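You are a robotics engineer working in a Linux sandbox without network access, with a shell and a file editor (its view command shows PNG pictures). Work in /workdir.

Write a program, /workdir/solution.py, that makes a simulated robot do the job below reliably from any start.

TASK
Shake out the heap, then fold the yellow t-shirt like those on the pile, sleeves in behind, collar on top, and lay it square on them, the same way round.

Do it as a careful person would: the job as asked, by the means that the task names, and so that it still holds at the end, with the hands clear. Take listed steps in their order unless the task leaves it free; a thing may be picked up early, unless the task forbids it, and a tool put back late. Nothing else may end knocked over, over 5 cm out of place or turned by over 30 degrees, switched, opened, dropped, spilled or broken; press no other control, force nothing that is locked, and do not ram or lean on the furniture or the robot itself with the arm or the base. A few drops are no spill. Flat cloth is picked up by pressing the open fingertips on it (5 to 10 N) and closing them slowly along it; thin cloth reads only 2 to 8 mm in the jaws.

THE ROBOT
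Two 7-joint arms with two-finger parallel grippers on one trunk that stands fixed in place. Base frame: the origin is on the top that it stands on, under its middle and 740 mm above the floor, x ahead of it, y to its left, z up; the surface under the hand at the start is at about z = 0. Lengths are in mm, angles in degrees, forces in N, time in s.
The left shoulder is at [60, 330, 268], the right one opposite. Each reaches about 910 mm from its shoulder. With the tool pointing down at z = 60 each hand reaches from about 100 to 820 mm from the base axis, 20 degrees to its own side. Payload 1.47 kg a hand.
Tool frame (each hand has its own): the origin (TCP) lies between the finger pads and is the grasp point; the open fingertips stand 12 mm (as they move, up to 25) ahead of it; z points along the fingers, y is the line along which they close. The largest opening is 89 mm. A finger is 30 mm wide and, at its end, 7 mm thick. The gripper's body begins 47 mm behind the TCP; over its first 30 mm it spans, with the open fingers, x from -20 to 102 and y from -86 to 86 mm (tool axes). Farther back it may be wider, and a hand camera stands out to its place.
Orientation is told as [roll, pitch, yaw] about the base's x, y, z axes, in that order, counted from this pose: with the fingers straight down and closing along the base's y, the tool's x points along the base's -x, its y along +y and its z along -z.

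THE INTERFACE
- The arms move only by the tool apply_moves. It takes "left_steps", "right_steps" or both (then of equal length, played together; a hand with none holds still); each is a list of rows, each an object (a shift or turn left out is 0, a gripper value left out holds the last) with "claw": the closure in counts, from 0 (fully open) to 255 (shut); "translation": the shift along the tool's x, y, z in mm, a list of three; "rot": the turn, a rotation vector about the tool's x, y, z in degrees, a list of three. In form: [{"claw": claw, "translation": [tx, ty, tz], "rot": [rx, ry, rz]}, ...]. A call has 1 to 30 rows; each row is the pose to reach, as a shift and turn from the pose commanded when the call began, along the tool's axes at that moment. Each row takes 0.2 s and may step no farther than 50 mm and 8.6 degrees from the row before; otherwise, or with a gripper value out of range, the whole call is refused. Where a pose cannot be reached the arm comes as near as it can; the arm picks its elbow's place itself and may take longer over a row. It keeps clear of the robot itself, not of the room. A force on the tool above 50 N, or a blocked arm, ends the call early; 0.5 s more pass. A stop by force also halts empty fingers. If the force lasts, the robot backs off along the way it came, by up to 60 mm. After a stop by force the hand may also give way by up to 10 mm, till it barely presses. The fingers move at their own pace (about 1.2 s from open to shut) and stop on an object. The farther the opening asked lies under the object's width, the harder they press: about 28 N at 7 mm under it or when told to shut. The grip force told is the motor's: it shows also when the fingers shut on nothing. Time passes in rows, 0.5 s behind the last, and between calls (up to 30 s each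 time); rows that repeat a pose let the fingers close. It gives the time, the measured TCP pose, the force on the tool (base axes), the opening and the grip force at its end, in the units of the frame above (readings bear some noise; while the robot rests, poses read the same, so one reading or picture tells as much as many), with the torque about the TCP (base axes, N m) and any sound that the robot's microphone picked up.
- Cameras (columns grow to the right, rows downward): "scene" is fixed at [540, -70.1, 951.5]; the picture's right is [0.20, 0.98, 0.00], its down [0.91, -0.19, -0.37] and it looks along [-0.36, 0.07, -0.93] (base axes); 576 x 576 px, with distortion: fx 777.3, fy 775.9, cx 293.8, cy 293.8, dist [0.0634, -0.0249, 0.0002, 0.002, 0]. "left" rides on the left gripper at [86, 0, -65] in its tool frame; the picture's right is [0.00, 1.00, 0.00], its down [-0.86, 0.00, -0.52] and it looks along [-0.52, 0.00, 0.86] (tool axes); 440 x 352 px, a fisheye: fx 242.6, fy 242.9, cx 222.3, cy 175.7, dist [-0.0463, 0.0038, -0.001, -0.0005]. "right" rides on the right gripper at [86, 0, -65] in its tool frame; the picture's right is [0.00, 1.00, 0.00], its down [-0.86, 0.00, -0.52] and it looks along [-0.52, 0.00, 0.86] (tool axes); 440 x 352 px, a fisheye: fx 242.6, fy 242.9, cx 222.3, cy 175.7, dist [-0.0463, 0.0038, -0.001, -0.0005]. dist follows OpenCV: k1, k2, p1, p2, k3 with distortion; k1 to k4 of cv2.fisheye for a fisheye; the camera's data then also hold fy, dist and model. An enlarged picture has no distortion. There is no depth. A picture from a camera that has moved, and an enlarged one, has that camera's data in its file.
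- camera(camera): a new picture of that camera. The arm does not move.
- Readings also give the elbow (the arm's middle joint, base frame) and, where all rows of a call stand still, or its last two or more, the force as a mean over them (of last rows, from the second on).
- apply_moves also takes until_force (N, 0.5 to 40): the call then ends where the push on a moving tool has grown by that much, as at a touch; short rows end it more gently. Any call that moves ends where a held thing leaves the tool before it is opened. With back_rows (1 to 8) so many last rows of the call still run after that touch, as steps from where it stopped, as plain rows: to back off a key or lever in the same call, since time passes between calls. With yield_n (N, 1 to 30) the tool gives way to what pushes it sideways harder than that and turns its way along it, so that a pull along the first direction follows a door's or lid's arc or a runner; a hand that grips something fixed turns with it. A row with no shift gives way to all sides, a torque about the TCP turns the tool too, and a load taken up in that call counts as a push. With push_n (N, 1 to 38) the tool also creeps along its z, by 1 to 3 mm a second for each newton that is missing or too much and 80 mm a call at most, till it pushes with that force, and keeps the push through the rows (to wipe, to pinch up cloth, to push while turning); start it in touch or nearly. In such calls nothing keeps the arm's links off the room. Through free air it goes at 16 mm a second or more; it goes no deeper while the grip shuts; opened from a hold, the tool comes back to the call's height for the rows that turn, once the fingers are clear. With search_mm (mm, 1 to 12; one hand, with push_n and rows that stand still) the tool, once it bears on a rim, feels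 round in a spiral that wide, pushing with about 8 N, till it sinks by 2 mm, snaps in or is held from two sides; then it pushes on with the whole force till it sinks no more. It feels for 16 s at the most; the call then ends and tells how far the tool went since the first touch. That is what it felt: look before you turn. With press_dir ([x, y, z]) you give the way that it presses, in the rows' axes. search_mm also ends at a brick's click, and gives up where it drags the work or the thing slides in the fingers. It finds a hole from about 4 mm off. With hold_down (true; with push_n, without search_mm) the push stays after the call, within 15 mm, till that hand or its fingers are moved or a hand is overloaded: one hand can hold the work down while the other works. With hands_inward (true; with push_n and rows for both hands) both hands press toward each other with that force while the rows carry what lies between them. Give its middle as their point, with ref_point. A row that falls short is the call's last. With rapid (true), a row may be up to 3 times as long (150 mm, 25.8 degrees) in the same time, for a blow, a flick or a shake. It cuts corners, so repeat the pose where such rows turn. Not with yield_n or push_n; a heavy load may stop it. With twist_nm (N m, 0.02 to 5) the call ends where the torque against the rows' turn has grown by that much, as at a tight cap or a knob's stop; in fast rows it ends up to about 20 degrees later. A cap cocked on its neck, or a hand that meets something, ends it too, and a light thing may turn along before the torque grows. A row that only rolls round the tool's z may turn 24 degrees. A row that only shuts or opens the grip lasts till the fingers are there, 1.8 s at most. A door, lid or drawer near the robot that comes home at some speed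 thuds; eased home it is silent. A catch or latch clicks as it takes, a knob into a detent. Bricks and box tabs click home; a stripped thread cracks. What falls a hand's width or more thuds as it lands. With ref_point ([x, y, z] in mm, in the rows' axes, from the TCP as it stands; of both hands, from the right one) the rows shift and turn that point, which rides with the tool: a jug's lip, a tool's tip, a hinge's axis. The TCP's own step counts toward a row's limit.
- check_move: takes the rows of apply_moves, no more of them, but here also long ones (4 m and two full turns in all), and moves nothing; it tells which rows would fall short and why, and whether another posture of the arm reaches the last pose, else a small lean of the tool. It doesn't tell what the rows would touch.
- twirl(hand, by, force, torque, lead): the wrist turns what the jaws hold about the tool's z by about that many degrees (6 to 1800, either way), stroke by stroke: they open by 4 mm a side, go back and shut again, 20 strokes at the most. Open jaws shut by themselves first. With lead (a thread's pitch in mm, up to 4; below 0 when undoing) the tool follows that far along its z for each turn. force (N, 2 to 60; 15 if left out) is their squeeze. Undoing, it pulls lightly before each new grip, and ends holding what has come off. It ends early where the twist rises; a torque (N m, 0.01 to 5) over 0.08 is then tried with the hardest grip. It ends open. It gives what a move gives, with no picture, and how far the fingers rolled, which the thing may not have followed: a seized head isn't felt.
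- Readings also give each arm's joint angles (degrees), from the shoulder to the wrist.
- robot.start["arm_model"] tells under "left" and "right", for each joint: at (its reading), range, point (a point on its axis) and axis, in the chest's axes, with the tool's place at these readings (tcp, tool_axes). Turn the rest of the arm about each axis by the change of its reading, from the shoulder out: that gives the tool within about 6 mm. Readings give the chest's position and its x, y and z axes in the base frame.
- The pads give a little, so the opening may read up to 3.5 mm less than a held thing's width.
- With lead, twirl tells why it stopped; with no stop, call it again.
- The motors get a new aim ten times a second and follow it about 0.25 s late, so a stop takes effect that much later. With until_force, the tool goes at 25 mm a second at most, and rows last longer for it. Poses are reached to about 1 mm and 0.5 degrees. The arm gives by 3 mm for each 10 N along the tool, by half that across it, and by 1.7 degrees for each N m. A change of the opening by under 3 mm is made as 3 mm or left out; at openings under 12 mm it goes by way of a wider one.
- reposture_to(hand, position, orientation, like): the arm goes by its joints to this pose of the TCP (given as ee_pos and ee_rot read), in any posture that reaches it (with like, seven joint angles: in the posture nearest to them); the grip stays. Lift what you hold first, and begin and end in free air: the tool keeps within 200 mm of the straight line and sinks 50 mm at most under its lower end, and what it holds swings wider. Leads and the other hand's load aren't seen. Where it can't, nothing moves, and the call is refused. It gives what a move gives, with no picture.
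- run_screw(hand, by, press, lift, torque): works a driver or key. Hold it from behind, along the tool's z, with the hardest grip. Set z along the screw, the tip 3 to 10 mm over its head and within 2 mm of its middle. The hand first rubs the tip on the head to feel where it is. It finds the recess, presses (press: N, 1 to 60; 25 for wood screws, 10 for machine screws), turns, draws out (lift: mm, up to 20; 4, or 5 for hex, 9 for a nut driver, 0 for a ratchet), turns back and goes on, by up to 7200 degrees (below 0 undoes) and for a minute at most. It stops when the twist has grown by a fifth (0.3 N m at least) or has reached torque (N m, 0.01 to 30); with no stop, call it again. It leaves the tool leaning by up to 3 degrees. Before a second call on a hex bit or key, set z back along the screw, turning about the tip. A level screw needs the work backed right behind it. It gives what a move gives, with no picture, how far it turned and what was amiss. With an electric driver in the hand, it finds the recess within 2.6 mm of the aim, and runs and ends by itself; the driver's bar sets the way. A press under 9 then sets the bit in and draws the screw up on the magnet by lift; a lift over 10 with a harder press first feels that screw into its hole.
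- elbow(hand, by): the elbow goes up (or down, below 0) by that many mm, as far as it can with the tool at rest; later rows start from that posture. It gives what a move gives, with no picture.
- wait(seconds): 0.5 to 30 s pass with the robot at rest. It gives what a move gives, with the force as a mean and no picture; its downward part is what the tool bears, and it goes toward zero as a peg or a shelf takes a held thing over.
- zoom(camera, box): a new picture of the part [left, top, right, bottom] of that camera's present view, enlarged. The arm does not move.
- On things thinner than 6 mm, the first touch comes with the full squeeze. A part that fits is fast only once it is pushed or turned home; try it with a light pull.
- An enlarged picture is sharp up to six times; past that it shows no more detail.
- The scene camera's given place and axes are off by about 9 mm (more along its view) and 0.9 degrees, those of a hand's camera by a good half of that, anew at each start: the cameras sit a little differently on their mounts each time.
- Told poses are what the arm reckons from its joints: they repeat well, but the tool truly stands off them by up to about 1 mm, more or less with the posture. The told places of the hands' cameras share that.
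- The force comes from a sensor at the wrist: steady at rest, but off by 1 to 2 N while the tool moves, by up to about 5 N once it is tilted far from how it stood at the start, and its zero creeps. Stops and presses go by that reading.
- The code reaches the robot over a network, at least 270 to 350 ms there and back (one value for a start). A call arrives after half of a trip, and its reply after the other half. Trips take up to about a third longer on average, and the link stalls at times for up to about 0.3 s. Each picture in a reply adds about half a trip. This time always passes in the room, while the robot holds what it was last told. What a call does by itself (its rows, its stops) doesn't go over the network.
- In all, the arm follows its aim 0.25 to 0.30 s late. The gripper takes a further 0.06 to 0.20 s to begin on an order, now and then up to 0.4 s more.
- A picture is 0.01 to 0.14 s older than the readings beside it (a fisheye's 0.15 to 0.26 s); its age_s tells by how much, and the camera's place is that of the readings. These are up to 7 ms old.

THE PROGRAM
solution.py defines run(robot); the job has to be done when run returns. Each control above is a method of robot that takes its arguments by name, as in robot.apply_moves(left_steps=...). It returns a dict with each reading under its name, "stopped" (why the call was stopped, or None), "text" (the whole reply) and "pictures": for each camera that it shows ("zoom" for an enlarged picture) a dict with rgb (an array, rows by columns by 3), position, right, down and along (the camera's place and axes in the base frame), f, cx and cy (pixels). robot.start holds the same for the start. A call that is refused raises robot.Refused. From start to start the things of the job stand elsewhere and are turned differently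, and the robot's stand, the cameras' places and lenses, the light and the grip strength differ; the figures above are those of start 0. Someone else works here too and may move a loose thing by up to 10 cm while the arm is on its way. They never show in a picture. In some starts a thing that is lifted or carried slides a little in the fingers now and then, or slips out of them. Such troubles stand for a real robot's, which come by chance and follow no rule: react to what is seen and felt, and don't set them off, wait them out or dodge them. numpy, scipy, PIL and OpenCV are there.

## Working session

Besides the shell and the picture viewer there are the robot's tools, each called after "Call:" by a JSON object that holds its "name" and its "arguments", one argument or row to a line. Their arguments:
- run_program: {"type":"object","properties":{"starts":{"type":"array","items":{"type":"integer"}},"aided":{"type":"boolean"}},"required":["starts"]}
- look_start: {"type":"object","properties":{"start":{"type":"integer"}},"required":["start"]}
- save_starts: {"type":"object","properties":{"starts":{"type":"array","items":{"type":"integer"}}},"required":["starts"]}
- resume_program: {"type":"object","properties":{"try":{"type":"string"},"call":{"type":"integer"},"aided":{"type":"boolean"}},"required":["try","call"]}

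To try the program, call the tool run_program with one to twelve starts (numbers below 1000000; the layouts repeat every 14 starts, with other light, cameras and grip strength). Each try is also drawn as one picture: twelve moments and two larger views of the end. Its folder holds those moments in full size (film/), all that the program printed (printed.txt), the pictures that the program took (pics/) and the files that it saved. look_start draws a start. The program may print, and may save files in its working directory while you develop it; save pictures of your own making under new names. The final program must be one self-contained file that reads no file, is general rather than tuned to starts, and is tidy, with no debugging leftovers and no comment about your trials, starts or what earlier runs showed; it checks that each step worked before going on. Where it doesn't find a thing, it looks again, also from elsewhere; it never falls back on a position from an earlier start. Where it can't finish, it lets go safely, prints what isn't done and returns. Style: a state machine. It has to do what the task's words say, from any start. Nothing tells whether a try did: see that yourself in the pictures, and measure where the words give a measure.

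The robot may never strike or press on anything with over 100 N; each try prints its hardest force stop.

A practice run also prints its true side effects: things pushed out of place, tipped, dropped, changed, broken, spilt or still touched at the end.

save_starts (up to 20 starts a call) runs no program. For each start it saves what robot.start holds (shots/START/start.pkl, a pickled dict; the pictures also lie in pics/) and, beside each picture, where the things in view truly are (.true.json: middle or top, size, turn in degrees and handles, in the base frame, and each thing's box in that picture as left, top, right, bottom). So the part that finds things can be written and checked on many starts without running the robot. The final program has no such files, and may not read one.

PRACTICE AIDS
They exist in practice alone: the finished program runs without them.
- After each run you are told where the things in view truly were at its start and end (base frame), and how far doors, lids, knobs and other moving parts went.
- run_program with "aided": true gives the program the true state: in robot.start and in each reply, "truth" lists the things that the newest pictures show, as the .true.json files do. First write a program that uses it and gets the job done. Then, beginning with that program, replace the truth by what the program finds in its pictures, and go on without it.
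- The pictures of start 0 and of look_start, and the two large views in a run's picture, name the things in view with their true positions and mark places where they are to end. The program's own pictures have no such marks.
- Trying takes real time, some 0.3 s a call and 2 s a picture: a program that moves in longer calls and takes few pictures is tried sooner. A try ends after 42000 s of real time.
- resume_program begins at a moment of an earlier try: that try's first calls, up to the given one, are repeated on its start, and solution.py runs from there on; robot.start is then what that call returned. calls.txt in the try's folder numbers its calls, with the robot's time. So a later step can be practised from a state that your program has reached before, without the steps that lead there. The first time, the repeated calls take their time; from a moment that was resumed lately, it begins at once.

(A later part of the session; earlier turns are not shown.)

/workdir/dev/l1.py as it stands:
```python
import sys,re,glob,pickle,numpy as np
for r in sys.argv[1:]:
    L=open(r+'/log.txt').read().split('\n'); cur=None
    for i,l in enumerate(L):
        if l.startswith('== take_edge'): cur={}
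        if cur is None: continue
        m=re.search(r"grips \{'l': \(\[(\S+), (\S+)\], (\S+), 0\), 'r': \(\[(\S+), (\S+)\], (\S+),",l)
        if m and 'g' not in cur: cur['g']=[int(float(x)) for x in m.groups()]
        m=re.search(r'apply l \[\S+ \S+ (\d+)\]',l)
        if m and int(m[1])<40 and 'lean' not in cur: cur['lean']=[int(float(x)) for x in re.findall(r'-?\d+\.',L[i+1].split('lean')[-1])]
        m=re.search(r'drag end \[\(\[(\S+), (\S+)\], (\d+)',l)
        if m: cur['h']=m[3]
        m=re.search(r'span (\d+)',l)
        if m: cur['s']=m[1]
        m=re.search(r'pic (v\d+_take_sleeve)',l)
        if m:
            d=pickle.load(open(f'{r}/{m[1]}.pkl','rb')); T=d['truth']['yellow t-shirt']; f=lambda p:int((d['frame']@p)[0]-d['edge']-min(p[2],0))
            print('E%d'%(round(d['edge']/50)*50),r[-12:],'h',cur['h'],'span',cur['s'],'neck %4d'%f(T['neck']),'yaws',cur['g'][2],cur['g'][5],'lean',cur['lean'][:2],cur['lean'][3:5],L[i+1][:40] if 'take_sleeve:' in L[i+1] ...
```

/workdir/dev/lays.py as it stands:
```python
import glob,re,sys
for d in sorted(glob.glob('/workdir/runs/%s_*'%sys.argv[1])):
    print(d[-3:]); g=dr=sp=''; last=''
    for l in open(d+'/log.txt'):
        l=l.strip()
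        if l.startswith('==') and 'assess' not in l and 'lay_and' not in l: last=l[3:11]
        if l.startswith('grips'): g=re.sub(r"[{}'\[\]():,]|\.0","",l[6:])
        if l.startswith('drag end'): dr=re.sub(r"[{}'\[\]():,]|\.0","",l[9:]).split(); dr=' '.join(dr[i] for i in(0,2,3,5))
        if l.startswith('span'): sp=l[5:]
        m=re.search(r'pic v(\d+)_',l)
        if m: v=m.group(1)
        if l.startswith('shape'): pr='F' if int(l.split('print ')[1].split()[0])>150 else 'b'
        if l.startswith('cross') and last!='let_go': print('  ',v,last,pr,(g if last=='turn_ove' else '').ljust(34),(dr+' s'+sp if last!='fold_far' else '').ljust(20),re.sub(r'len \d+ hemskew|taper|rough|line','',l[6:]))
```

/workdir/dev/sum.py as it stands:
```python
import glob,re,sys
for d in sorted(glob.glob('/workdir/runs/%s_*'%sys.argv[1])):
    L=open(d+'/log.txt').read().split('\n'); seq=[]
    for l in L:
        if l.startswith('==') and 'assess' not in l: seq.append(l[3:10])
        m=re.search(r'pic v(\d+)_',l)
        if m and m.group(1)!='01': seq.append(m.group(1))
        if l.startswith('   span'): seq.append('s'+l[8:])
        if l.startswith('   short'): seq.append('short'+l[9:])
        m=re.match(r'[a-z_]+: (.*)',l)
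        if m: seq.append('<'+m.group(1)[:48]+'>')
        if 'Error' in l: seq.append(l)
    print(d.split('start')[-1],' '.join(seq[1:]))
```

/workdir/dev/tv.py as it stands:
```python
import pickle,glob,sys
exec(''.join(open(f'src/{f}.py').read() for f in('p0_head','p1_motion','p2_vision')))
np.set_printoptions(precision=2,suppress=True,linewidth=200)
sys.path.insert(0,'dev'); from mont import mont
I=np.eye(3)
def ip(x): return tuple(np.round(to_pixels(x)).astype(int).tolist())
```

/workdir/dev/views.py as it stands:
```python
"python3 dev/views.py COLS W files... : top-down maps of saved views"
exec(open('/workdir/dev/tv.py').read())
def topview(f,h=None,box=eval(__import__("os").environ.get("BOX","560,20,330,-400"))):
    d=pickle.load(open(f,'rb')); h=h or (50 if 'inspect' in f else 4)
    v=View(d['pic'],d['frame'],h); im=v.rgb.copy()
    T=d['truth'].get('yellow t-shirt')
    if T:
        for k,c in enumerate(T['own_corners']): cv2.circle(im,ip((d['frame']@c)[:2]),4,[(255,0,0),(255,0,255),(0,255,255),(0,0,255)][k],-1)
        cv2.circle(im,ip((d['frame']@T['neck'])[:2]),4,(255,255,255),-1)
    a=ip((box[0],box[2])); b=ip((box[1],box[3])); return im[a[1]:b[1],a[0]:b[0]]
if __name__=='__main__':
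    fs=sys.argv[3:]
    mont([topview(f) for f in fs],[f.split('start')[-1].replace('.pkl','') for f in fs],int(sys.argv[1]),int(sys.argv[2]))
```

```bash
cd /workdir && python3 dev/sum.py 044 | cut -c1-700; grep -h -E "insp " runs/044_*/log.txt | cut -c1-200
```

```text
295 02 spread 03 shake_o s432 04 take_ed shake_o s364 05 take_ed shake_o s319 take_sl 06 07 lay_and s397 08 turn_ov lay_and s397 09 fold_fa 10 fold_in 11 carry 12 13 short40 [[-1, -30, 86, -19, 15, 86], [-17, -27, 86, -19, 15, 86], [-16, -27, 86, -19, 15, 86], [-15, -27, 86, -19, 15, 86], [-15, -27, 86, -19, 15, 86]] pat inspect 14
297 02 spread 03 shake_o s360 04 take_ed shake_o s333 05 take_ed shake_o s351 06 take_ed shake_o s313 take_sl 07 lay_and s395 08 turn_ov lay_and s402 09 turn_ov lay_and s413 10 fold_fa 11 fold_in 12 carry 13 14 short40 [[-17, -13, 90, -20, 13, 90], [-19, -13, 90, -40, 14, 90], [-19, -13, 90, -37, 14, 90], [-19, -13, 90, -33, 13, 90], [-19, -13, 90, -29, 13, 90]] pat inspect 15 spread 16 shake_o s340 17 take_ed shake_o s260 18 take_ed shake_o s313 take_sl 19 <the collar is not seen> let_go 20 take_ed shake_o s421 21 take_ed shake_o s313 take_sl 22 23 lay_and s382 24 turn_ov lay_and s398 25 turn_ov lay_and s409 26 fold_fa 27 fold_in 28 carry 29 30 short40 [[-17, -13, 90, -20, 13, 90], [-19, -1
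300 02 spread 03 shake_o s330 04 take_ed shake_o s315 take_sl 05 06 lay_and s392 07 turn_ov lay_and s394 08 turn_ov lay_and s397 09 fold_fa 10 fold_in 11 carry 12 13 short40 [[-2, -21, 86, -19, 15, 86], [-17, -17, 86, -23, 15, 86], [-25, -17, 86, -21, 15, 86], [-24, -17, 86, -19, 15, 86], [-16, -17, 86, -19, 15, 86]] pat inspect 14 spread 15 shake_o s365 16 take_ed shake_o s259 17 take_ed shake_o s425 18 take_ed shake_o s322 take_sl 19 lay_and s403 20 turn_ov lay_and s402 21 fold_fa 22 fold_in 23 carry 24 25 short40 [[-3, -20, 86, -19, 15, 86], [-17, -17, 86, -22, 15, 86], [-17, -17, 86, -21, 15, 86], [-17, -17, 86, -19, 15, 86], [-16, -17, 86, -19, 15, 86]] pat inspect 26
301 02 spread 03 shake_o s415 04 take_ed shake_o s365 05 take_ed shake_o s326 take_sl 06 07 lay_and s401 08 turn_ov lay_and s326 09 turn_ov lay_and s407 10 turn_ov lay_and s401 11 fold_fa 12 fold_in 13 carry 14 15 short60 [[-10, -45, 98, -21, 11, 98], [-34, -46, 98, -21, 11, 98], [-33, -46, 98, -21, 11, 98], [-32, -45, 98, -21, 11, 98], [-40, -45, 98, -21, 11, 98]] pat inspect 16 spread 17 shake_o s366 18 take_ed shake_o s256 19 take_ed <the left hand holds no cloth> let_go 20 take_ed shake_o s375 21 take_ed shake_o s315 take_sl 22 23 lay_and s391 24 turn_ov take_ed shake_o s313 25 take_ed shake_o s225 26 take_ed shake_o s252 27 take_ed shake_o s361 28 take_ed shake_o s316 take_sl 29 30 31 l
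302 02 spread 03 shake_o s436 04 take_ed shake_o s376 05 take_ed shake_o s317 take_sl 06 lay_and s393 07 turn_ov lay_and s403 08 fold_fa 09 fold_in 10 carry 11 12 short80 [[-7, -55, 89, -20, 13, 90], [-24, -46, 89, -20, 13, 90], [-23, -46, 89, -20, 13, 90], [-22, -46, 89, -20, 13, 90], [-21, -46, 89, -20, 13, 90]] pat inspect 13 spread 14 shake_o s352 15 take_ed shake_o s233 16 take_ed shake_o s294 take_sl 17 <the shirt has not come to lie flat> let_go 18 take_ed shake_o s268 19 take_ed shake_o s295 20 take_ed shake_o s382 21 take_ed shake_o s317 take_sl 22 lay_and s399 23 turn_ov lay_and s407 24 turn_ov lay_and s400 25 fold_fa 26 fold_in 27 carry 28 29 short70 [[-8, -54, 90, -20, 13, 90], [
303 02 spread 03 shake_o s347 04 take_ed shake_o s305 05 take_ed shake_o s366 06 take_ed shake_o s313 take_sl 07 08 lay_and s394 09 turn_ov lay_and s400 10 turn_ov lay_and s403 11 fold_fa 12 fold_in 13 carry 14 15 short40 [[-3, -22, 91, -20, 13, 91], [-17, -20, 91, -20, 13, 91], [-17, -20, 91, -20, 13, 91], [-24, -20, 91, -20, 13, 91], [-16, -20, 91, -20, 13, 91]] pat inspect 16
305 02 spread 03 shake_o s324 04 take_ed shake_o s309 05 take_ed shake_o s401 06 take_ed shake_o s323 take_sl 07 lay_and s392 08 turn_ov lay_and s393 09 turn_ov lay_and s394 10 fold_fa 11 fold_in 12 carry 13 14 short40 [[-8, -54, 93, -20, 12, 93], [-32, -46, 93, -20, 12, 93], [-32, -46, 93, -20, 12, 93], [-31, -46, 93, -20, 12, 93], [-30, -46, 93, -20, 12, 93]] pat inspect 15 spread 16 shake_o s349 17 take_ed shake_o s219 18 take_ed <stopped in row 2 (right hand): the held thing le> let_go 19 take_ed shake_o s314 20 take_ed shake_o s268 21 take_ed shake_o s356 22 take_ed shake_o s318 take_sl 23 lay_and s382 24 turn_ov lay_and s378 25 turn_ov lay_and s394 26 turn_ov lay_and s400 27 fold_fa 28
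307 02 spread 03 shake_o s348 04 take_ed shake_o s327 take_sl 05 lay_and s403 06 turn_ov lay_and s408 07 turn_ov lay_and s411 08 fold_fa 09 fold_cu 10 fold_in 11 carry 12 13 short40 [[-12, -21, 97, -21, 11, 97], [-16, -21, 97, -21, 11, 97], [-16, -21, 97, -21, 11, 97], [-16, -21, 97, -21, 11, 97], [-15, -21, 97, -21, 11, 97]] pat inspect 14
308 02 spread 03 shake_o s338 04 turn_ov lay_and s319 05 take_ed shake_o s343 06 take_ed shake_o s283 07 take_ed shake_o s372 08 take_ed shake_o s304 take_sl 09 10 11 12 lay_and s389 13 turn_ov lay_and s351 14 turn_ov lay_and s404 15 turn_ov lay_and s388 16 turn_ov lay_and s354 17 turn_ov lay_and s376 18 fold_fa 19 fold_in 20 carry 21 22 short40 [[-19, -15, 94, -21, 12, 94], [-24, -15, 94, -21, 12, 94], [-23, -15, 94, -21, 12, 94], [-22, -15, 94, -21, 12, 94], [-22, -15, 94, -21, 12, 94]] pat inspect 23
322 02 spread 03 shake_o s348 04 take_ed shake_o s318 take_sl 05 <the shirt has not come to lie flat> let_go 06 take_ed shake_o s384 07 take_ed shake_o s322 take_sl 08 <the shirt has not come to lie flat> let_go 09 take_ed shake_o s386 10 take_ed shake_o <stopped in row 12 (left hand): the held thing le> let_go 11 spread 12 shake_o s391 13 take_ed <the left hand holds no cloth> let_go 14 take_ed shake_o s434 15 take_ed shake_o s182 16 take_ed shake_o s328 17 spread 18 shake_o s432 19 take_ed shake_o s235 20 take_ed shake_o s256 21 take_ed shake_o s391 22 take_ed shake_o s327 take_sl 23 24 25 lay_and s388 26 turn_ov lay_and s405 27 turn_ov lay_and s357 28 turn_ov lay_and s381 29 fold_fa 30 fo
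336 02 spread 03 shake_o s329 04 take_ed shake_o s336 05 take_ed shake_o s320 06 take_ed shake_o s380 07 take_ed shake_o s312 08 take_ed shake_o s288 09 take_ed shake_o s518 10 take_ed shake_o s316 take_sl 11 12 13 14 lay_and s388 15 turn_ov lay_and s403 16 turn_ov lay_and s383 17 fold_fa 18 fold_in 19 carry 20 21 short70 [[4, -39, -85, -12, 12, 274], [1, -23, -85, -20, 12, 274], [1, -23, -85, -20, 12, 274], [2, -23, -85, -20, 12, 274], [10, -15, -85, -20, 12, 274]] <a move is out of reach or too tight> let_go 22 spread 23 shake_o s409 24 take_ed shake_o s368 25 take_ed <the right hand holds no cloth> let_go 26 take_ed shake_o s340 27 take_ed shake_o s329 take_sl 28 29 30 31 lay_and s381 32 
350 02 spread 03 shake_o s344 04 take_ed shake_o s326 take_sl 05 06 lay_and s404 07 turn_ov lay_and s411 08 turn_ov lay_and s357 09 turn_ov lay_and s356 10 turn_ov lay_and s382 11 fold_fa 12 fold_in 13 carry 14 15 short40 [[-19, -15, 95, -21, 12, 95], [-24, -16, 95, -21, 12, 95], [-23, -16, 95, -21, 12, 95], [-22, -16, 95, -21, 12, 95], [-22, -16, 95, -21, 12, 95]] pat inspect 16
   insp size 246 222 rough 4 jut 6 fill 0.90 print 1618 edges fold 6 collar 4 sides 7 13 ang -3.4 red 3 crease 27 None
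   insp size 256 225 rough 5 jut 16 fill 0.87 print 1762 edges fold -2 collar 2 sides 2 12 ang -7.6 red 3 crease 0 spread
   insp size 251 220 rough 4 jut 4 fill 0.92 print 1899 edges fold 0 collar -2 sides -6 -2 ang -2.5 red 3 crease 0 None
   insp size 254 219 rough 3 jut 3 fill 0.90 print 1742 edges fold -1 collar 2 sides 6 8 ang -2.3 red 3 crease 7 spread
   insp size 255 216 rough 3 jut 4 fill 0.90 print 1706 edges fold -10 collar -5 sides 0 -3 ang -3.2 red 3 crease 0 None
   insp size 244 218 rough 6 jut 4 fill 0.91 print 1544 edges fold 1 collar -4 sides 2 -2 ang 2.5 red 3 crease 142 spread
   insp size 252 216 rough 5 jut 4 fill 0.89 print 1508 edges fold -7 collar -6 sides 2 -3 ang 0.0 red 3 crease 252 spread
   insp size 244 220 rough 6 jut 6 fill 0.90 print 1667 edges fold -1 collar -8 sides 0 0 ang -1.5 red 3 crease 20 None
   insp size 252 224 rough 4 jut 4 fill 0.89 print 1730 edges fold 1 collar 3 sides 8 13 ang -3.2 red 3 crease 2 None
   insp size 242 202 rough 4 jut 3 fill 0.92 print 1562 edges fold 5 collar 1 sides 10 -6 ang -1.1 red 3 crease 0 spread
   insp size 235 214 rough 6 jut 5 fill 0.88 print 1285 edges fold -16 collar -27 sides 1 -4 ang -0.7 red 11 crease 1094 spread
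   insp size 254 207 rough 3 jut 4 fill 0.90 print 1750 edges fold -5 collar -1 sides 5 -9 ang -0.5 red 3 crease 36 None
   insp size 251 217 rough 7 jut 3 fill 0.92 print 1917 edges fold 2 collar 1 sides 1 -4 ang 0.4 red 3 crease 0 None
   insp size 246 215 rough 3 jut 4 fill 0.90 print 1696 edges fold -0 collar -7 sides 10 5 ang -0.9 red 3 crease 0 None
   insp size 252 238 rough 3 jut 9 fill 0.88 print 1852 edges fold 6 collar 7 sides -4 11 ang -2.8 red 3 crease 4 None
```

```bash
cd /workdir && cat dev/res2.py; python3 dev/res2.py runs/044_*
```

```text
"python3 dev/res2.py RUNDIRS : first drapes: stand distance, juts"
import sys,glob,cv2,pickle,numpy as np,re; sys.path.insert(0,'/workdir/dev'); from mont import mont
exec(open('/workdir/solution.py').read())
ims=[];n=[]
for r in sys.argv[1:]:
  fs=sorted(glob.glob(f'{r}/v*.pkl'))
  for f0,f in zip(fs,fs[1:]):
    if 'inspect' not in f or 'carry' not in f0: continue
    d=pickle.load(open(f,'rb')); T=d['truth'].get('yellow t-shirt'); m=d['mem']; v=View(d['pic'],d['frame'],52); s=v.shirt(d["edge"]); pile=Shape(m['pile'][:,None]); P=d['truth'].get('folded red t-shirt')
    if s is None or not P: continue
    sh=(d['frame']@(np.array(m['start']['arm_model']['right']['point'][0])+m['start']['chest position']))[:2]
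    w=m['collar_way']; p=Packet(s,w); ax=np.array([w,leftward(w)]); size=np.array([m['length'],m['width']])+6; sp=(s.points-pile.centre-2*w)@ax.T
    e=np.array([sp.min(0)+size/2,sp.max(0)-size/2])
    c=np.array(P['centre'][:2]); w2=heading(P['yaw']); A=np.array([w2,leftward(w2)]); C=(np.array(T['corners'])[:,:2]-c)@A.T; lo,hi=C.min(0)+[107,122],C.max(0)-[107,122]
    j=[]
    for out in (leftward(p.way),-leftward(p.way),-p.way,p.way):
        a=s.points@leftward(out); rr=s.reach(out,np.arange(a.min()+5,a.max()-5,2)); j.append(rr.max()-np.percentile(rr,60))
    S=int(r.split('start')[-1])
    print(r[5:8],S,'L%-2d'%(S%14),'stand pile %3.0f shirt %3.0f rel %s| size %3.0f %3.0f true %s yaw %4.1f ang %4.1f| fold %3.0f/%3.0f collar %3.0f/%3.0f sides %3.0f/%3.0f %3.0f/%3.0f | jut %2.0f %2.0f %2.0f %2.0f flare %2.0f rough %2.0f fill %.2f crease %3.0f top %2.0f'%(np.linalg.norm(pile.points-sh,axis=1).min(),np.linalg.norm(s.points-sh,axis=1).min(),np.int_((sh-pile.centre)@ax.T),p.length,p.width,np.int_(sorted(np.linalg.norm(np.diff(np.array(T['corners'])[:3,:2],axis=0),axis=1))[::-1]),nearest(T.get('yaw',0)-P['yaw'],0,90),angle_between(w,p.way),e[0,0],lo[1],e[1,0],hi[1],e[0,1],-hi[0],e[1,1],-lo[0],*j,p.jut,p.rough,s.fill,v.crease_area(s,w),T['top_z']))
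    x,y=np.round(to_pixels(pile.centre)).astype(int); ims.append(v.rgb[y-105:y+105,x-100:x+100]); n.append(r[-12:])
print(T)
k=min(len(ims),8); mont([cv2.resize(i,None,fx=2,fy=2,interpolation=cv2.INTER_CUBIC) for i in ims],n,k,min(400,1600//k))
044 295 L1  stand pile 123 shirt 110 rel [ 208 -147]| size 246 222 true [225 203] yaw  3.0 ang  3.4| fold   4/  5 collar   2/ -9 sides   7/ 14  13/ 17 | jut  2  6  2  8 flare  6 rough  4 fill 0.90 crease  27 top 73
044 297 L3  stand pile 115 shirt 102 rel [226  -4]| size 256 225 true [227 206] yaw  1.0 ang  7.6| fold  -4/ -5 collar   0/-10 sides   2/  3  12/ 15 | jut  2 16  5  6 flare 16 rough  5 fill 0.87 crease   0 top 73
044 297 L3  stand pile 114 shirt 103 rel [224  -2]| size 251 220 true [218 202] yaw  1.0 ang  2.5| fold  -2/ -1 collar  -4/-11 sides  -6/ -6  -2/ -4 | jut  2  4  3  4 flare  4 rough  4 fill 0.92 crease   0 top 79
044 300 L6  stand pile 111 shirt  99 rel [214 -90]| size 254 219 true [232 203] yaw  4.0 ang  2.3| fold  -3/ -4 collar  -0/-15 sides   6/ 11   8/  6 | jut  3  2  3  6 flare  3 rough  3 fill 0.90 crease   7 top 79
044 300 L6  stand pile 111 shirt 107 rel [215 -90]| size 255 216 true [236 188] yaw  4.0 ang  3.2| fold -12/-18 collar  -7/-18 sides   0/ -1  -3/ -9 | jut  1  3  4 10 flare  4 rough  3 fill 0.90 crease   0 top 77
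044 301 L7  stand pile 154 shirt 147 rel [  78 -254]| size 244 218 true [219 186] yaw -8.0 ang -2.5| fold  -1/  7 collar  -6/ -6 sides   2/ -3  -2/ -8 | jut  4  2  2  3 flare  4 rough  6 fill 0.91 crease 142 top 80
044 302 L8  stand pile 165 shirt 166 rel [ 138 -254]| size 252 216 true [197 194] yaw  1.0 ang  0.0| fold  -9/ -9 collar  -8/-17 sides   2/  1  -3/-11 | jut  3  4  3  8 flare  4 rough  5 fill 0.89 crease 252 top 89
044 302 L8  stand pile 161 shirt 163 rel [ 133 -251]| size 244 220 true [223 198] yaw  1.0 ang  1.5| fold  -3/ -6 collar -10/-17 sides   0/  1   0/  2 | jut  6  3  2  7 flare  6 rough  6 fill 0.90 crease  20 top 78
044 303 L9  stand pile 121 shirt 116 rel [ 219 -114]| size 252 224 true [226 204] yaw -1.0 ang  3.2| fold  -1/  1 collar   1/-13 sides   8/ 12  13/  9 | jut  3  4  3  9 flare  4 rough  4 fill 0.89 crease   2 top 78
044 305 L11 stand pile 168 shirt 168 rel [ 144 -253]| size 242 202 true [226 188] yaw -4.0 ang  1.1| fold   3/  7 collar  -1/-10 sides  10/ 16  -6/ -4 | jut  1  3  3  6 flare  3 rough  4 fill 0.92 crease   0 top 74
044 305 L11 stand pile 168 shirt 177 rel [ 144 -253]| size 235 214 true [199 198] yaw -4.0 ang  0.7| fold -18/-21 collar -29/-52 sides   1/ 15  -4/ -1 | jut  4  5  2  9 flare  5 rough  6 fill 0.88 crease 1094 top 94
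044 307 L13 stand pile 117 shirt 111 rel [ 210 -125]| size 254 207 true [218 177] yaw -7.0 ang  0.5| fold  -7/ -4 collar  -3/-15 sides   5/  3  -9/ -6 | jut  2  1  4 12 flare  4 rough  3 fill 0.90 crease  36 top 79
044 308 L0  stand pile 289 shirt 279 rel [ 317 -280]| size 251 217 true [226 194] yaw 40.0 ang -0.4| fold  -0/  2 collar  -1/  3 sides   1/  6  -4/  2 | jut  1  3  2  7 flare  3 rough  7 fill 0.92 crease   0 top 74
044 336 L0  stand pile 291 shirt 291 rel [ 317 -280]| size 246 215 true [212 204] yaw 40.0 ang  0.9| fold  -2/  3 collar  -9/-23 sides  10/  9   5/  8 | jut  3  2  4  9 flare  4 rough  3 fill 0.90 crease   0 top 75
044 350 L0  stand pile 291 shirt 276 rel [ 315 -282]| size 252 238 true [228 228] yaw 40.0 ang  2.8| fold   4/  5 collar   5/-11 sides  -4/  1  11/ 16 | jut  5  9  3 10 flare  9 rough  3 fill 0.88 crease   4 top 71
{'name': 'yellow t-shirt', 'centre': [480.0, -270.0, 52.0], 'corners': [[473.0, -117.0, 55.0], [323.0, -289.0, 39.0], [504.0, -429.0, 35.0], [628.0, -259.0, 51.0]], 'top_z': 71.0, 'own_corners': [[496.0, -427.0, 42.0], [381.0, -305.0, 47.0], [417.0, -307.0, 52.0], [528.0, -322.0, 49.0]], 'lies_open': 0.31, 'neck': [399.0, -372.0, 36.0]}
```

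View /tmp/m0.png

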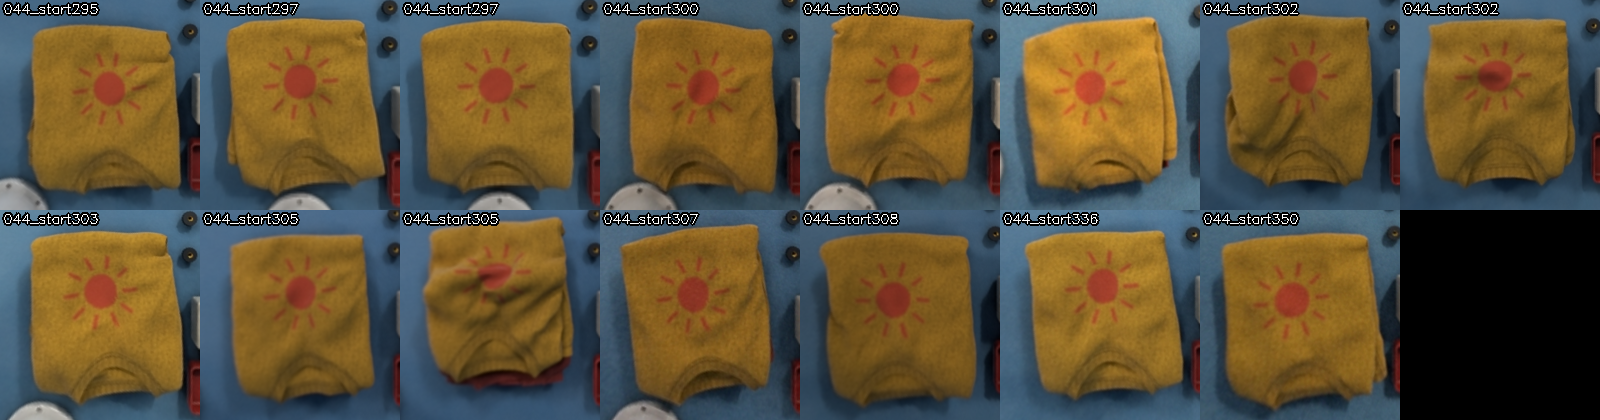

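```bash
cd /workdir && python3 dev/sum.py 044 | sed -E 's/\[\[[^a-z]*\]\]//g' | grep -E "^(301|305|322|336)" | cut -c1-1800; grep -h "!!" runs/044_*/log.txt | cut -c1-330
```

```text
301 02 spread 03 shake_o s415 04 take_ed shake_o s365 05 take_ed shake_o s326 take_sl 06 07 lay_and s401 08 turn_ov lay_and s326 09 turn_ov lay_and s407 10 turn_ov lay_and s401 11 fold_fa 12 fold_in 13 carry 14 15 short60  pat inspect 16 spread 17 shake_o s366 18 take_ed shake_o s256 19 take_ed <the left hand holds no cloth> let_go 20 take_ed shake_o s375 21 take_ed shake_o s315 take_sl 22 23 lay_and s391 24 turn_ov take_ed shake_o s313 25 take_ed shake_o s225 26 take_ed shake_o s252 27 take_ed shake_o s361 28 take_ed shake_o s316 take_sl 29 30 31 lay_and s398 32 take_ed shake_o s493 33 take_ed shake_o s311 34 take_ed shake_o s306 take_sl 35 lay_and s386 36
305 02 spread 03 shake_o s324 04 take_ed shake_o s309 05 take_ed shake_o s401 06 take_ed shake_o s323 take_sl 07 lay_and s392 08 turn_ov lay_and s393 09 turn_ov lay_and s394 10 fold_fa 11 fold_in 12 carry 13 14 short40  pat inspect 15 spread 16 shake_o s349 17 take_ed shake_o s219 18 take_ed <stopped in row 2 (right hand): the held thing le> let_go 19 take_ed shake_o s314 20 take_ed shake_o s268 21 take_ed shake_o s356 22 take_ed shake_o s318 take_sl 23 lay_and s382 24 turn_ov lay_and s378 25 turn_ov lay_and s394 26 turn_ov lay_and s400 27 fold_fa 28 fold_in 29 carry 30 31 short100  pat inspect 32 spread 33 shake_o s309 34
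322 02 spread 03 shake_o s348 04 take_ed shake_o s318 take_sl 05 <the shirt has not come to lie flat> let_go 06 take_ed shake_o s384 07 take_ed shake_o s322 take_sl 08 <the shirt has not come to lie flat> let_go 09 take_ed shake_o s386 10 take_ed shake_o <stopped in row 12 (left hand): the held thing le> let_go 11 spread 12 shake_o s391 13 take_ed <the left hand holds no cloth> let_go 14 take_ed shake_o s434 15 take_ed shake_o s182 16 take_ed shake_o s328 17 spread 18 shake_o s432 19 take_ed shake_o s235 20 take_ed shake_o s256 21 take_ed shake_o s391 22 take_ed shake_o s327 take_sl 23 24 25 lay_and s388 26 turn_ov lay_and s405 27 turn_ov lay_and s357 28 turn_ov lay_and s381 29 fold_fa 30 fold_cu 31 fold_cu 32 turn_ov lay_and s453 33 turn_ov lay_and s392 34
336 02 spread 03 shake_o s329 04 take_ed shake_o s336 05 take_ed shake_o s320 06 take_ed shake_o s380 07 take_ed shake_o s312 08 take_ed shake_o s288 09 take_ed shake_o s518 10 take_ed shake_o s316 take_sl 11 12 13 14 lay_and s388 15 turn_ov lay_and s403 16 turn_ov lay_and s383 17 fold_fa 18 fold_in 19 carry 20 21 short70  <a move is out of reach or too tight> let_go 22 spread 23 shake_o s409 24 take_ed shake_o s368 25 take_ed <the right hand holds no cloth> let_go 26 take_ed shake_o s340 27 take_ed shake_o s329 take_sl 28 29 30 31 lay_and s381 32 turn_ov lay_and s397 33 turn_ov lay_and s367 34 turn_ov lay_and s382 35 fold_fa 36 fold_in 37 carry 38 39 short40  pat inspect 40
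   !! move stopped in row 2 (right hand): the held thing left the tool; the commanded pose is now the measured one right miss 30 (0,0) leg 3 L[392, 100, 485, 0, 0, 309] R[392, -150, 485, 0, 0, 358] of 3 {'left': array([ 337.7, -159.2,   71.5,    0.1,    0.2,  215.2]), 'right': array([  75.5, -144.4,   71.3,   -1. ,  -11.5,  264.
   !! move stopped in row 12 (left hand): the held thing left the tool; the commanded pose is now the measured one right miss 30 (0,0) leg 1 L[343, 143, 485, -29, 26, -35] R[343, -477, 485, 16, -8, 232] of 1 {'left': array([342.9,  80.9, 484.5, -16.7,  18.4, -35.2]), 'right': array([ 342.6, -415.9,  484.4,    9.5,  -15.2,  231.6
   !! move a move is out of reach or too tight left joint -43 (7,-185) leg 1 L[232, -440, 56, 3, -8, -86] R[244, -601, 56, -31, -4, 274] of 5 {'left': array([ 119.9, -447.9,  180.4,   10.7,  -15.6,  -85.7]), 'right': array([ 131.9, -609. ,  180.4,  -21. ,   12.5,  274.3])} [array([  99.1,   36.7,  -47.5,   86.6,   14.3,   54.7, 
```

```bash
cd /workdir && python3 dev/l1.py runs/044_* 2>/dev/null | sort | head -40; python3 dev/lays.py 044 | grep -E "^(308|322|336|350|301)" | cut -c1-200
```

```text
E400 044_start308 h 385 span 304 neck  -68 yaws 180 180 lean [-24, 0] [0, 0] 
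E400 044_start322 h 387 span 318 neck -132 yaws 165 165 lean [-12, 3] [0, 0] take_sleeve: the shirt has not come to l
E400 044_start322 h 387 span 322 neck -139 yaws 179 179 lean [-20, 0] [0, 0] take_sleeve: the shirt has not come to l
E400 044_start322 h 387 span 327 neck  -62 yaws 179 179 lean [-28, 0] [0, 0] 
E400 044_start336 h 315 span 329 neck  -57 yaws 15 195 lean [27, 7] [0, 0] 
E400 044_start336 h 387 span 316 neck  -71 yaws 2 182 lean [-36, -1] [0, 0] 
E400 044_start350 h 314 span 326 neck   17 yaws 161 161 lean [-4, 1] [-4, 1] 
E450 044_start301 h 270 span 306 neck    1 yaws 161 341 lean [0, 0] [-4, 1] 
E450 044_start301 h 270 span 315 neck  -48 yaws 178 358 lean [0, 0] [0, 0] 
E450 044_start301 h 270 span 316 neck  -44 yaws 179 359 lean [0, 0] [0, 0] 
E450 044_start301 h 270 span 326 neck  -33 yaws 180 360 lean [0, 0] [0, 0] 
E450 044_start302 h 269 span 294 neck -297 yaws 92 272 lean [0, 0] [0, -16] take_sleeve: the shirt has not come to l
E450 044_start302 h 269 span 317 neck  -44 yaws 181 361 lean [0, 0] [0, 0] 
E450 044_start302 h 269 span 317 neck  -61 yaws 181 361 lean [0, 0] [0, 0] 
E450 044_start305 h 270 span 318 neck  -58 yaws 179 359 lean [0, 0] [0, 0] 
E450 044_start305 h 270 span 323 neck  -80 yaws 178 358 lean [0, 0] [0, 0] 
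E500 044_start295 h 219 span 319 neck  -50 yaws 180 360 lean [0, 0] [0, 0] 
E500 044_start297 h 217 span 313 neck  -55 yaws 180 360 lean [0, 0] [0, 0] 
E500 044_start297 h 217 span 313 neck  -57 yaws 175 355 lean [0, 0] [0, 0] 
E500 044_start297 h 217 span 313 neck -277 yaws 91 271 lean [0, 8] [0, 0] take_sleeve: the collar is not seen
E500 044_start300 h 220 span 315 neck  -65 yaws 179 359 lean [0, 0] [0, 0] 
E500 044_start300 h 220 span 322 neck  -28 yaws 177 357 lean [0, 0] [0, 0] 
E500 044_start303 h 220 span 313 neck  -59 yaws 182 362 lean [0, 0] [0, 0] 
E500 044_start307 h 218 span 327 neck  -22 yaws 186 366 lean [0, 0] [0, 0] 
301
308
322
336
350
```

```bash
cd /workdir && BOX=480,0,250,-520 python3 dev/views.py 5 320 runs/044_start322/v{05,08,28,29,30,31,32,33,34}_*.pkl runs/044_start336/v{17,18,19,21}_*.pkl runs/044_start301/v{24,32,36}_*.pkl runs/044_start350/v{11,12,13}_*.pkl runs/044_start305/v29*.pkl
```

```text
(no output)
```

View /tmp/m0.png

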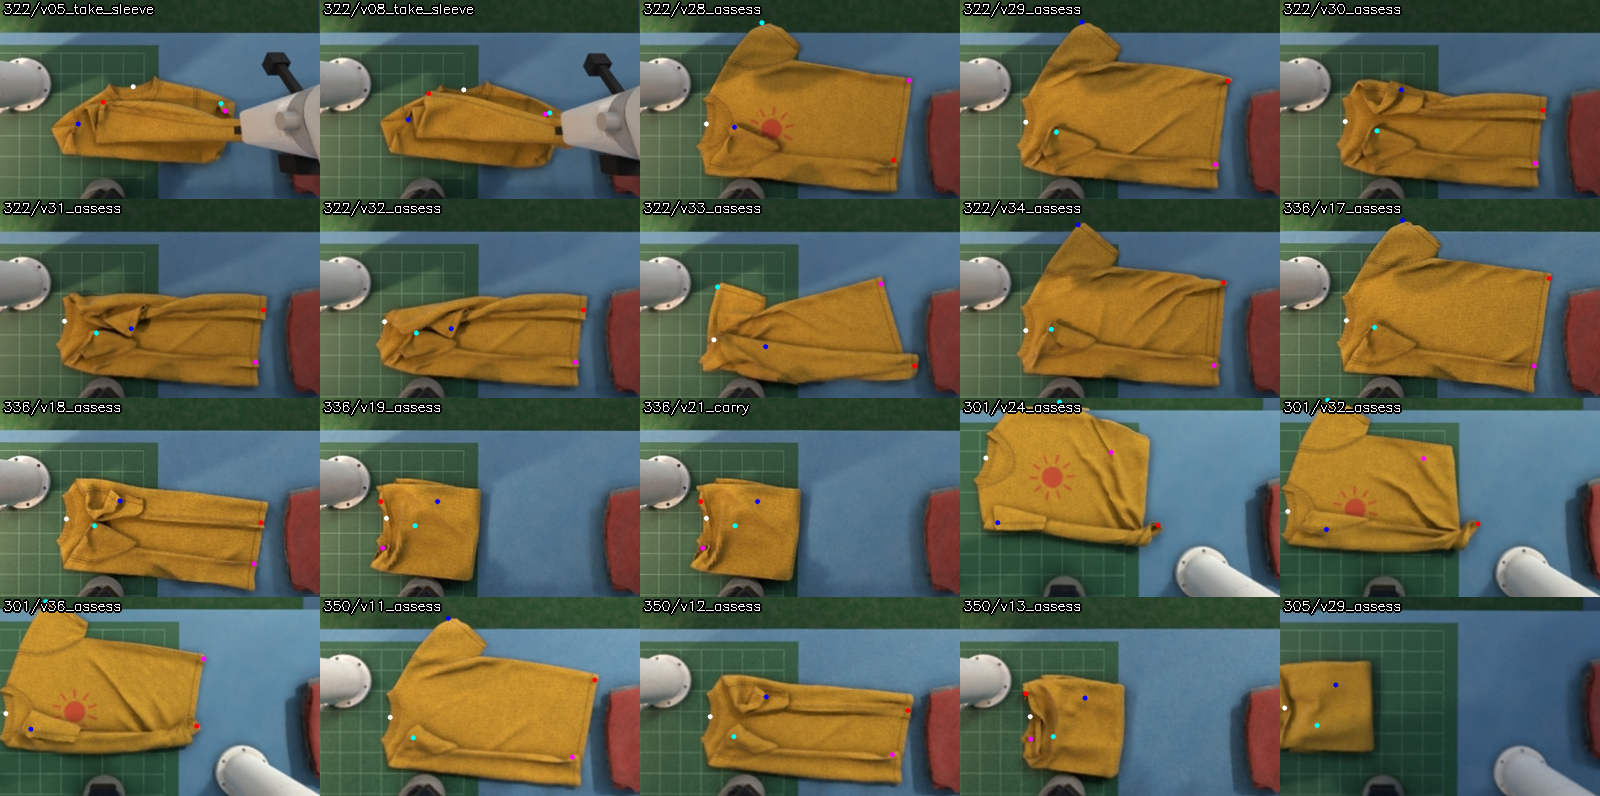

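```bash
cd /workdir && for r in runs/044_*; do echo $r $(grep -oE "t=[0-9.]+ \[[0-9]+\]" $r/log.txt | tail -1) steps $(grep -c "^==" $r/log.txt); done; python3 dev/lays.py 044 | cut -c1-190 | head -90
```

```text
runs/044_start295 t=314.2 [2561] steps 23
runs/044_start297 t=766.5 [6038] steps 61
runs/044_start300 t=617.8 [5264] steps 47
runs/044_start301 t=935.3 [6972] steps 75
runs/044_start302 t=799.7 [6072] steps 61
runs/044_start303 t=383.4 [3210] steps 29
runs/044_start305 t=921.7 [6844] steps 71
runs/044_start307 t=325.5 [2593] steps 25
runs/044_start308 t=560.2 [4547] steps 44
runs/044_start322 t=912.5 [6675] steps 78
runs/044_start336 t=988.9 [7054] steps 74
runs/044_start350 t=398.5 [3104] steps 29
295
   08 take_sle F                                    123 45 167 45 s397   w 225 298  8.4  11.1  8/2/11 beyond 58 ang -10.6 near 138 collar inf  175 errs [-1, 4]
   09 turn_ove b l 399 157 169 0 r 339 -216 259 0   148 45 127 45 s397   w 279 311  0.3  4.4  5/1/1 beyond 63 ang -2.2 near 157 collar 122  175 errs [3, 3]
   10 fold_far b                                                         w 193 222  2.6  4.1  6/4/3 beyond 3 ang 1.4 near 158 collar 123  175 errs [3, 3]
297
   08 take_sle b                                    123 45 168 45 s395   w 245 287  0.1  6.2  8/1/1 beyond 84 ang -3.0 near 152 collar 84  175 errs [-1, 4]
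   09 turn_ove F l 408 218 177 0 r 377 -168 267 0   148 45 128 45 s402   w 281 294  0.4  1.8  10/1/1 beyond 90 ang 1.6 near 159 collar 106  175 errs [-2, 4]
   10 turn_ove b l 434 224 182 0 r 425 -169 272 0   149 45 128 45 s413   w 279 291  0.2  1.8  7/1/1 beyond 94 ang 1.4 near 156 collar 110  175 errs [-4, 3]
   11 fold_far b                                                         w 201 210  0.1  1.4  7/3/3 beyond 4 ang 2.9 near 158 collar 111  175 errs [-4, 3]
   24 take_sle b                                    123 45 168 45 s382   w 247 289  2.1  6.3  8/2/1 beyond 80 ang -5.0 near 146 collar 81  175 errs [-4, 3]
   25 turn_ove F l 409 220 175 0 r 362 -161 265 0   151 45 129 45 s398   w 282 289  0.3  1.0  9/1/1 beyond 83 ang 1.7 near 163 collar 106  175 errs [-7, 3]
   26 turn_ove b l 442 229 182 0 r 427 -163 272 0   154 45 129 45 s409   w 282 296  0.4  2.0  4/1/1 beyond 86 ang 1.4 near 156 collar 118  175 errs [-7, 3]
   27 fold_far b                                                         w 197 227  1.3  4.2  5/2/4 beyond 2 ang 2.3 near 160 collar 117  175 errs [-7, 3]
300
   07 take_sle b                                    123 45 167 45 s392   w 233 292  0.9  8.7  7/2/15 beyond 67 ang -6.1 near 147 collar inf  175 errs [-1, 4]
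   08 turn_ove F l 401 170 174 0 r 361 -207 264 0   148 45 127 45 s394   w 277 297  0.4  2.9  8/1/1 beyond 76 ang -1.2 near 155 collar 112  175 errs [-1, 4]
   09 turn_ove b l 446 164 179 0 r 414 -223 269 0   148 45 127 45 s397   w 288 296  1.4  1.1  5/1/1 beyond 86 ang 2.2 near 152 collar 114  175 errs [-2, 6]
   10 fold_far b                                                         w 202 217  0.9  2.1  4/3/2 beyond 3 ang 2.7 near 155 collar 115  175 errs [-2, 6]
   20 take_sle F                                    123 45 168 45 s403   w 255 308  1.1  7.8  4/1/1 beyond 69 ang -8.5 near 154 collar 97  175 errs [-2, 6]
   21 turn_ove b l 439 166 172 0 r 380 -217 262 0   149 45 126 45 s402   w 276 300  0.4  3.4  4/1/1 beyond 77 ang -0.8 near 156 collar 117  175 errs [-1, 3]
   22 fold_far b                                                         w 209 223  3.5  1.9  4/4/2 beyond 4 ang 2.7 near 158 collar 116  175 errs [-1, 3]
301
   08 take_sle F                                    93 45 138 45 s401    w 269 293  10.9  4.2  2/1/2 beyond 56 ang -5.0 near 122 collar 96  146 errs [-1, 4]
   09 turn_ove b l 404 166 175 0 r 364 -142 265 0   118 45 98 45 s326    w 277 297  0.7  2.8  7/2/1 beyond 51 ang -0.9 near 125 collar 114  146 errs [-1, 4]
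   10 turn_ove F l 418 147 179 0 r 385 -237 269 0   118 45 110 70 s407   w 288 297  0.5  1.3  8/1/2 beyond 49 ang 0.3 near 123 collar 114  146 errs [-2, 6]
   11 turn_ove b l 414 164 180 0 r 389 -220 270 0   119 45 100 53 s401   w 281 288  1.6  1.0  11/2/1 beyond 62 ang 0.4 near 121 collar 109  146 errs [-5, 5]
   12 fold_far b                                                         w 207 212  3.6  0.7  10/5/3 beyond 4 ang 2.7 near 122 collar 108  146 errs [-5, 5]
   24 take_sle F                                    93 45 138 45 s391    w 260 355  20.3  17.3  7/2/1 beyond 2 ang -24.3 near 142 collar 168  146 errs [-5, 5]
   32 take_sle F                                    93 45 138 45 s398    w 260 291  15.4  5.2  7/1/39 beyond 73 ang -7.5 near 111 collar 86  146 errs [-5, 5]
   36 take_sle F                                    93 45 138 45 s386    w 235 299  3.2  9.5  10/2/11 beyond 74 ang -8.9 near 109 collar 91  146 errs [-5, 5]
302
   07 take_sle F                                    94 45 138 45 s393    w 229 310  0.9  12.5  6/2/1 beyond 47 ang -13.9 near 119 collar inf  146 errs [-1, 4]
   08 turn_ove b l 397 165 166 0 r 313 -209 256 0   119 45 110 69 s403   w 287 310  1.0  3.1  7/1/1 beyond 47 ang -0.4 near 123 collar 126  146 errs [3, 6]
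   09 fold_far b                                                         w 210 234  3.7  3.3  7/4/4 beyond 2 ang 3.4 near 124 collar 126  146 errs [3, 6]
   23 take_sle b                                    94 45 138 45 s399    w 238 287  2.4  7.1  13/3/4 beyond 76 ang -5.5 near 114 collar 82  146 errs [3, 6]
   24 turn_ove F l 374 161 174 0 r 328 -222 264 0   115 45 110 72 s407   w 279 302  0.6  3.2  8/3/1 beyond 48 ang -1.3 near 125 collar 114  146 errs [5, 5]
   25 turn_ove b l 419 158 179 0 r 385 -227 269 0   113 45 110 71 s400   w 274 294  0.2  2.8  8/2/1 beyond 63 ang -0.7 near 119 collar 113  146 errs [4, 2]
   26 fold_far b                                                         w 206 223  3.5  2.4  9/3/1 beyond 3 ang 3.1 near 121 collar 117  146 errs [4, 2]
303
   09 take_sle b                                    123 45 168 45 s394   w 247 283  1.3  5.2  7/1/1 beyond 78 ang -2.2 near 139 collar 80  175 errs [-1, 4]
   10 turn_ove F l 396 173 178 0 r 370 -212 268 0   148 45 128 45 s400   w 281 304  0.3  3.2  5/1/1 beyond 74 ang -0.1 near 156 collar 122  175 errs [1, 4]
   11 turn_ove b l 454 161 180 0 r 424 -223 270 0   146 45 128 45 s403   w 276 303  0.3  3.9  4/2/1 beyond 84 ang 0.4 near 154 collar 119  175 errs [4, 2]
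   12 fold_far b                                                         w 205 223  3.0  2.5  4/3/3 beyond 2 ang 3.9 near 155 collar 120  175 errs [4, 2]
305
   08 take_sle b                                    94 45 139 45 s392    w 265 261  2.1  0.6  6/2/2 beyond 86 ang 1.4 near 114 collar 70  145 errs [-1, 4]
   09 turn_ove F l 356 190 181 0 r 350 -193 271 0   119 45 99 45 s393    w 272 293  1.3  3.1  8/2/2 beyond 65 ang -0.3 near 118 collar 102  145 errs [-1, 2]
   10 turn_ove b l 396 173 180 0 r 373 -211 270 0   119 45 101 45 s394   w 273 298  0.7  3.5  9/2/2 beyond 66 ang -0.5 near 113 collar 114  145 errs [0, 0]
   11 fold_far b                                                         w 199 215  4.1  2.3  9/2/4 beyond 2 ang 2.6 near 115 collar 117  145 errs [0, 0]
   24 take_sle F                                    94 45 138 45 s382    w 226 317  8.9  14.5  10/1/12 beyond 41 ang -13.5 near 120 collar inf  145 errs [0, 0]
   25 turn_ove b l 403 177 167 0 r 322 -185 257 0   118 45 102 45 s378   w 278 320  1.0  6.0  7/2/1 beyond 33 ang -4.1 near 123 collar 136  145 errs [5, -1]
   26 turn_ove F l 432 155 176 0 r 383 -224 266 0   112 45 103 45 s394   w 280 284  1.1  0.7  5/1/1 beyond 74 ang 3.6 near 120 collar 96  145 errs [2, -1]
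   27 turn_ove b l 384 194 184 0 r 388 -194 274 0   116 45 110 59 s400   w 280 287  0.1  1.0  7/1/1 beyond 66 ang 2.9 near 119 collar 106  145 errs [-1, -1]
   28 fold_far b                                                         w 202 217  1.0  2.1  7/3/3 beyond 2 ang 3.3 near 120 collar 107  145 errs [-1, -1]
307
   06 take_sle b                                    123 45 168 45 s403   w 274 286  0.5  1.7  7/1/1 beyond 88 ang 2.3 near 146 collar 85  175 errs [-1, 4]
   07 turn_ove F l 399 194 182 0 r 410 -197 272 0   148 45 128 45 s408   w 282 294  1.0  1.6  6/1/1 beyond 89 ang 0.9 near 154 collar 113  175 errs [-3, 4]
   08 turn_ove b l 440 169 181 0 r 422 -220 271 0   150 45 128 45 s411   w 281 308  0.1  3.8  6/1/1 beyond 60 ang -1.8 near 160 collar 124  175 errs [1, 3]
   09 fold_far b                                                         w 201 226  1.1  3.6  7/13/3 beyond 16 ang 1.0 near 163 collar 125  175 errs [1, 3]
   10 fold_cuf b                                    150 45 128 45 s411   w 208 212  3.0  0.6  6/7/4 beyond 9 ang 2.9 near 163 collar 120  175 errs [1, 3]
308
   05 turn_ove F l 385 -196 109 0 r 134 -311 199 0  80 66 -15 45 s319    w 324 353  31.0  4.8  4/42/9 beyond 30 ang -13.0 near 63 collar inf  97 errs [-1, 4]
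   13 take_sle F                                    70 90 57 45 s389     w 232 300  19.0  11.7  6/2/16 beyond 69 ang -15.7 near 59 collar 84  97 errs [-1, 4]
   14 turn_ove b l 327 21 164 0 r 246 -299 254 0    50 111 17 45 s351    w 264 257  1.9  0.9  4/2/1 beyond 73 ang -4.5 near 92 collar 81  97 errs [-1, 4]
   15 turn_ove b l 363 5 176 0 r 299 -378 266 0     50 111 -15 45 s404   w 258 252  0.3  0.9  2/1/1 beyond 93 ang -8.4 near 84 collar 79  97 errs [-6, -1]
   16 turn_ove b l 377 -31 172 0 r 259 -374 262 0   70 81 -10 45 s388    w 264 313  0.7  6.9  5/1/3 beyond 67 ang -13.8 near 65 collar 135  97 errs [-2, -6]
   17 turn_ove F l 373 -46 166 0 r 265 -372 256 0   80 65 -4 45 s354     w 283 291  0.7  1.1  8/1/2 beyond 82 ang -7.9 near 55 collar 114  97 errs [-5, -7]
   18 turn_ove b l 389 -40 172 0 r 272 -372 262 0   60 85 -3 45 s376     w 269 295  1.6  3.7  8/2/2 beyond 75 ang -9.1 near 62 collar 121  97 errs [-7, -13]
   19 fold_far b                                                         w 201 233  4.6  4.5  8/6/3 beyond 6 ang -7.6 near 63 collar 124  97 errs [-7, -13]
322
   26 take_sle F                                    60 77 56 45 s388     w 233 297  3.4  9.4  4/2/11 beyond 78 ang -12.3 near 56 collar 89  96 errs [-1, 4]
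   27 turn_ove b l 330 22 168 0 r 244 -355 258 0    50 112 -16 45 s405   w 262 262  0.9  0.1  4/2/1 beyond 93 ang -9.2 near 80 collar 83  96 errs [-6, -1]
   28 turn_ove F l 370 -46 171 0 r 259 -373 261 0   70 83 -11 45 s357    w 273 301  0.8  3.9  3/2/1 beyond 82 ang -9.1 near 50 collar 122  96 errs [-6, -5]
   29 turn_ove b l 388 -32 171 0 r 268 -374 261 0   60 86 -7 45 s381     w 274 300  0.4  3.7  5/3/1 beyond 79 ang -8.2 near 56 collar 117  96 errs [-6, -9]
   30 fold_far b                                                         w 210 223  1.8  1.9  7/15/5 beyond 11 ang -5.3 near 56 collar 119  96 errs [-6, -9]
   31 fold_cuf b                                    60 86 -7 45 s381     w 217 188  6.0  4.0  7/9/4 beyond 5 ang -2.0 near 55 collar 119  96 errs [-6, -9]
   32 fold_cuf b                                    60 86 -7 45 s381     w 225 161  9.1  8.8  6/9/4 beyond 9 ang 0.4 near 55 collar inf  96 errs [-6, -9]
   33 turn_ove b l 212 59 183 0 r 221 -368 273 0    50 95 28 45 s453     w 239 135  1.9  15.1  18/1/1 beyond 86 ang 14.7 near 47 collar inf  96 errs [-6, -9]
   34 turn_ove b l 230 53 195 0 r 261 -316 105 0    50 106 -4 45 s392    w 254 284  2.9  4.4  6/4/2 beyond 94 ang -7.8 near 53 collar 104  96 errs [-11, -14]
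336
   15 take_sle b                                    100 131 56 45 s388   w 240 265  0.7  3.5  5/1/1 beyond 83 ang -6.6 near 53 collar inf  96 errs [-1, 4]
   16 turn_ove b l 317 22 -7 0 r 247 -359 263 0     80 163 -16 45 s403   w 249 265  1.4  2.2  7/1/1 beyond 81 ang -12.5 near 88 collar 83  96 errs [-6, -1]
   17 turn_ove b l 389 -41 168 0 r 247 -377 258 0   60 86 -11 45 s383    w 277 299  0.1  3.1  5/1/1 beyond 79 ang -8.0 near 56 collar 121  96 errs [-6, -3]
   18 fold_far b                                                         w 202 226  3.7  3.3  4/4/2 beyond 4 ang -6.5 near 57 collar 122  96 errs [-6, -3]
   32 take_sle F                                    70 92 56 45 s381     w 234 283  2.0  7.1  6/1/10 beyond 85 ang -8.4 near 51 collar 81  96 errs [-6, -3]
   33 turn_ove b l 330 26 172 0 r 248 -346 262 0    50 121 -9 45 s397    w 275 268  1.2  1.0  2/2/1 beyond 79 ang -9.3 near 83 collar 89  96 errs [-11, -6]
   34 turn_ove F l 388 -41 171 0 r 269 -373 261 0   70 93 -6 45 s367     w 265 308  0.3  6.2  4/1/1 beyond 71 ang -12.0 near 56 collar 127  96 errs [-8, -12]
   35 turn_ove b l 383 -34 168 0 r 259 -378 78 0    70 80 -0 45 s382     w 294 301  0.1  1.0  5/2/1 beyond 72 ang -6.0 near 55 collar 118  96 errs [-7, -8]
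   36 fold_far b                                                         w 202 226  3.5  3.5  4/5/2 beyond 7 ang -6.5 near 55 collar 118  96 errs [-7, -8]
350
   07 take_sle b                                    70 91 56 45 s404     w 263 294  1.3  4.4  8/1/1 beyond 78 ang -6.0 near 63 collar 96  97 errs [-1, 4]
```

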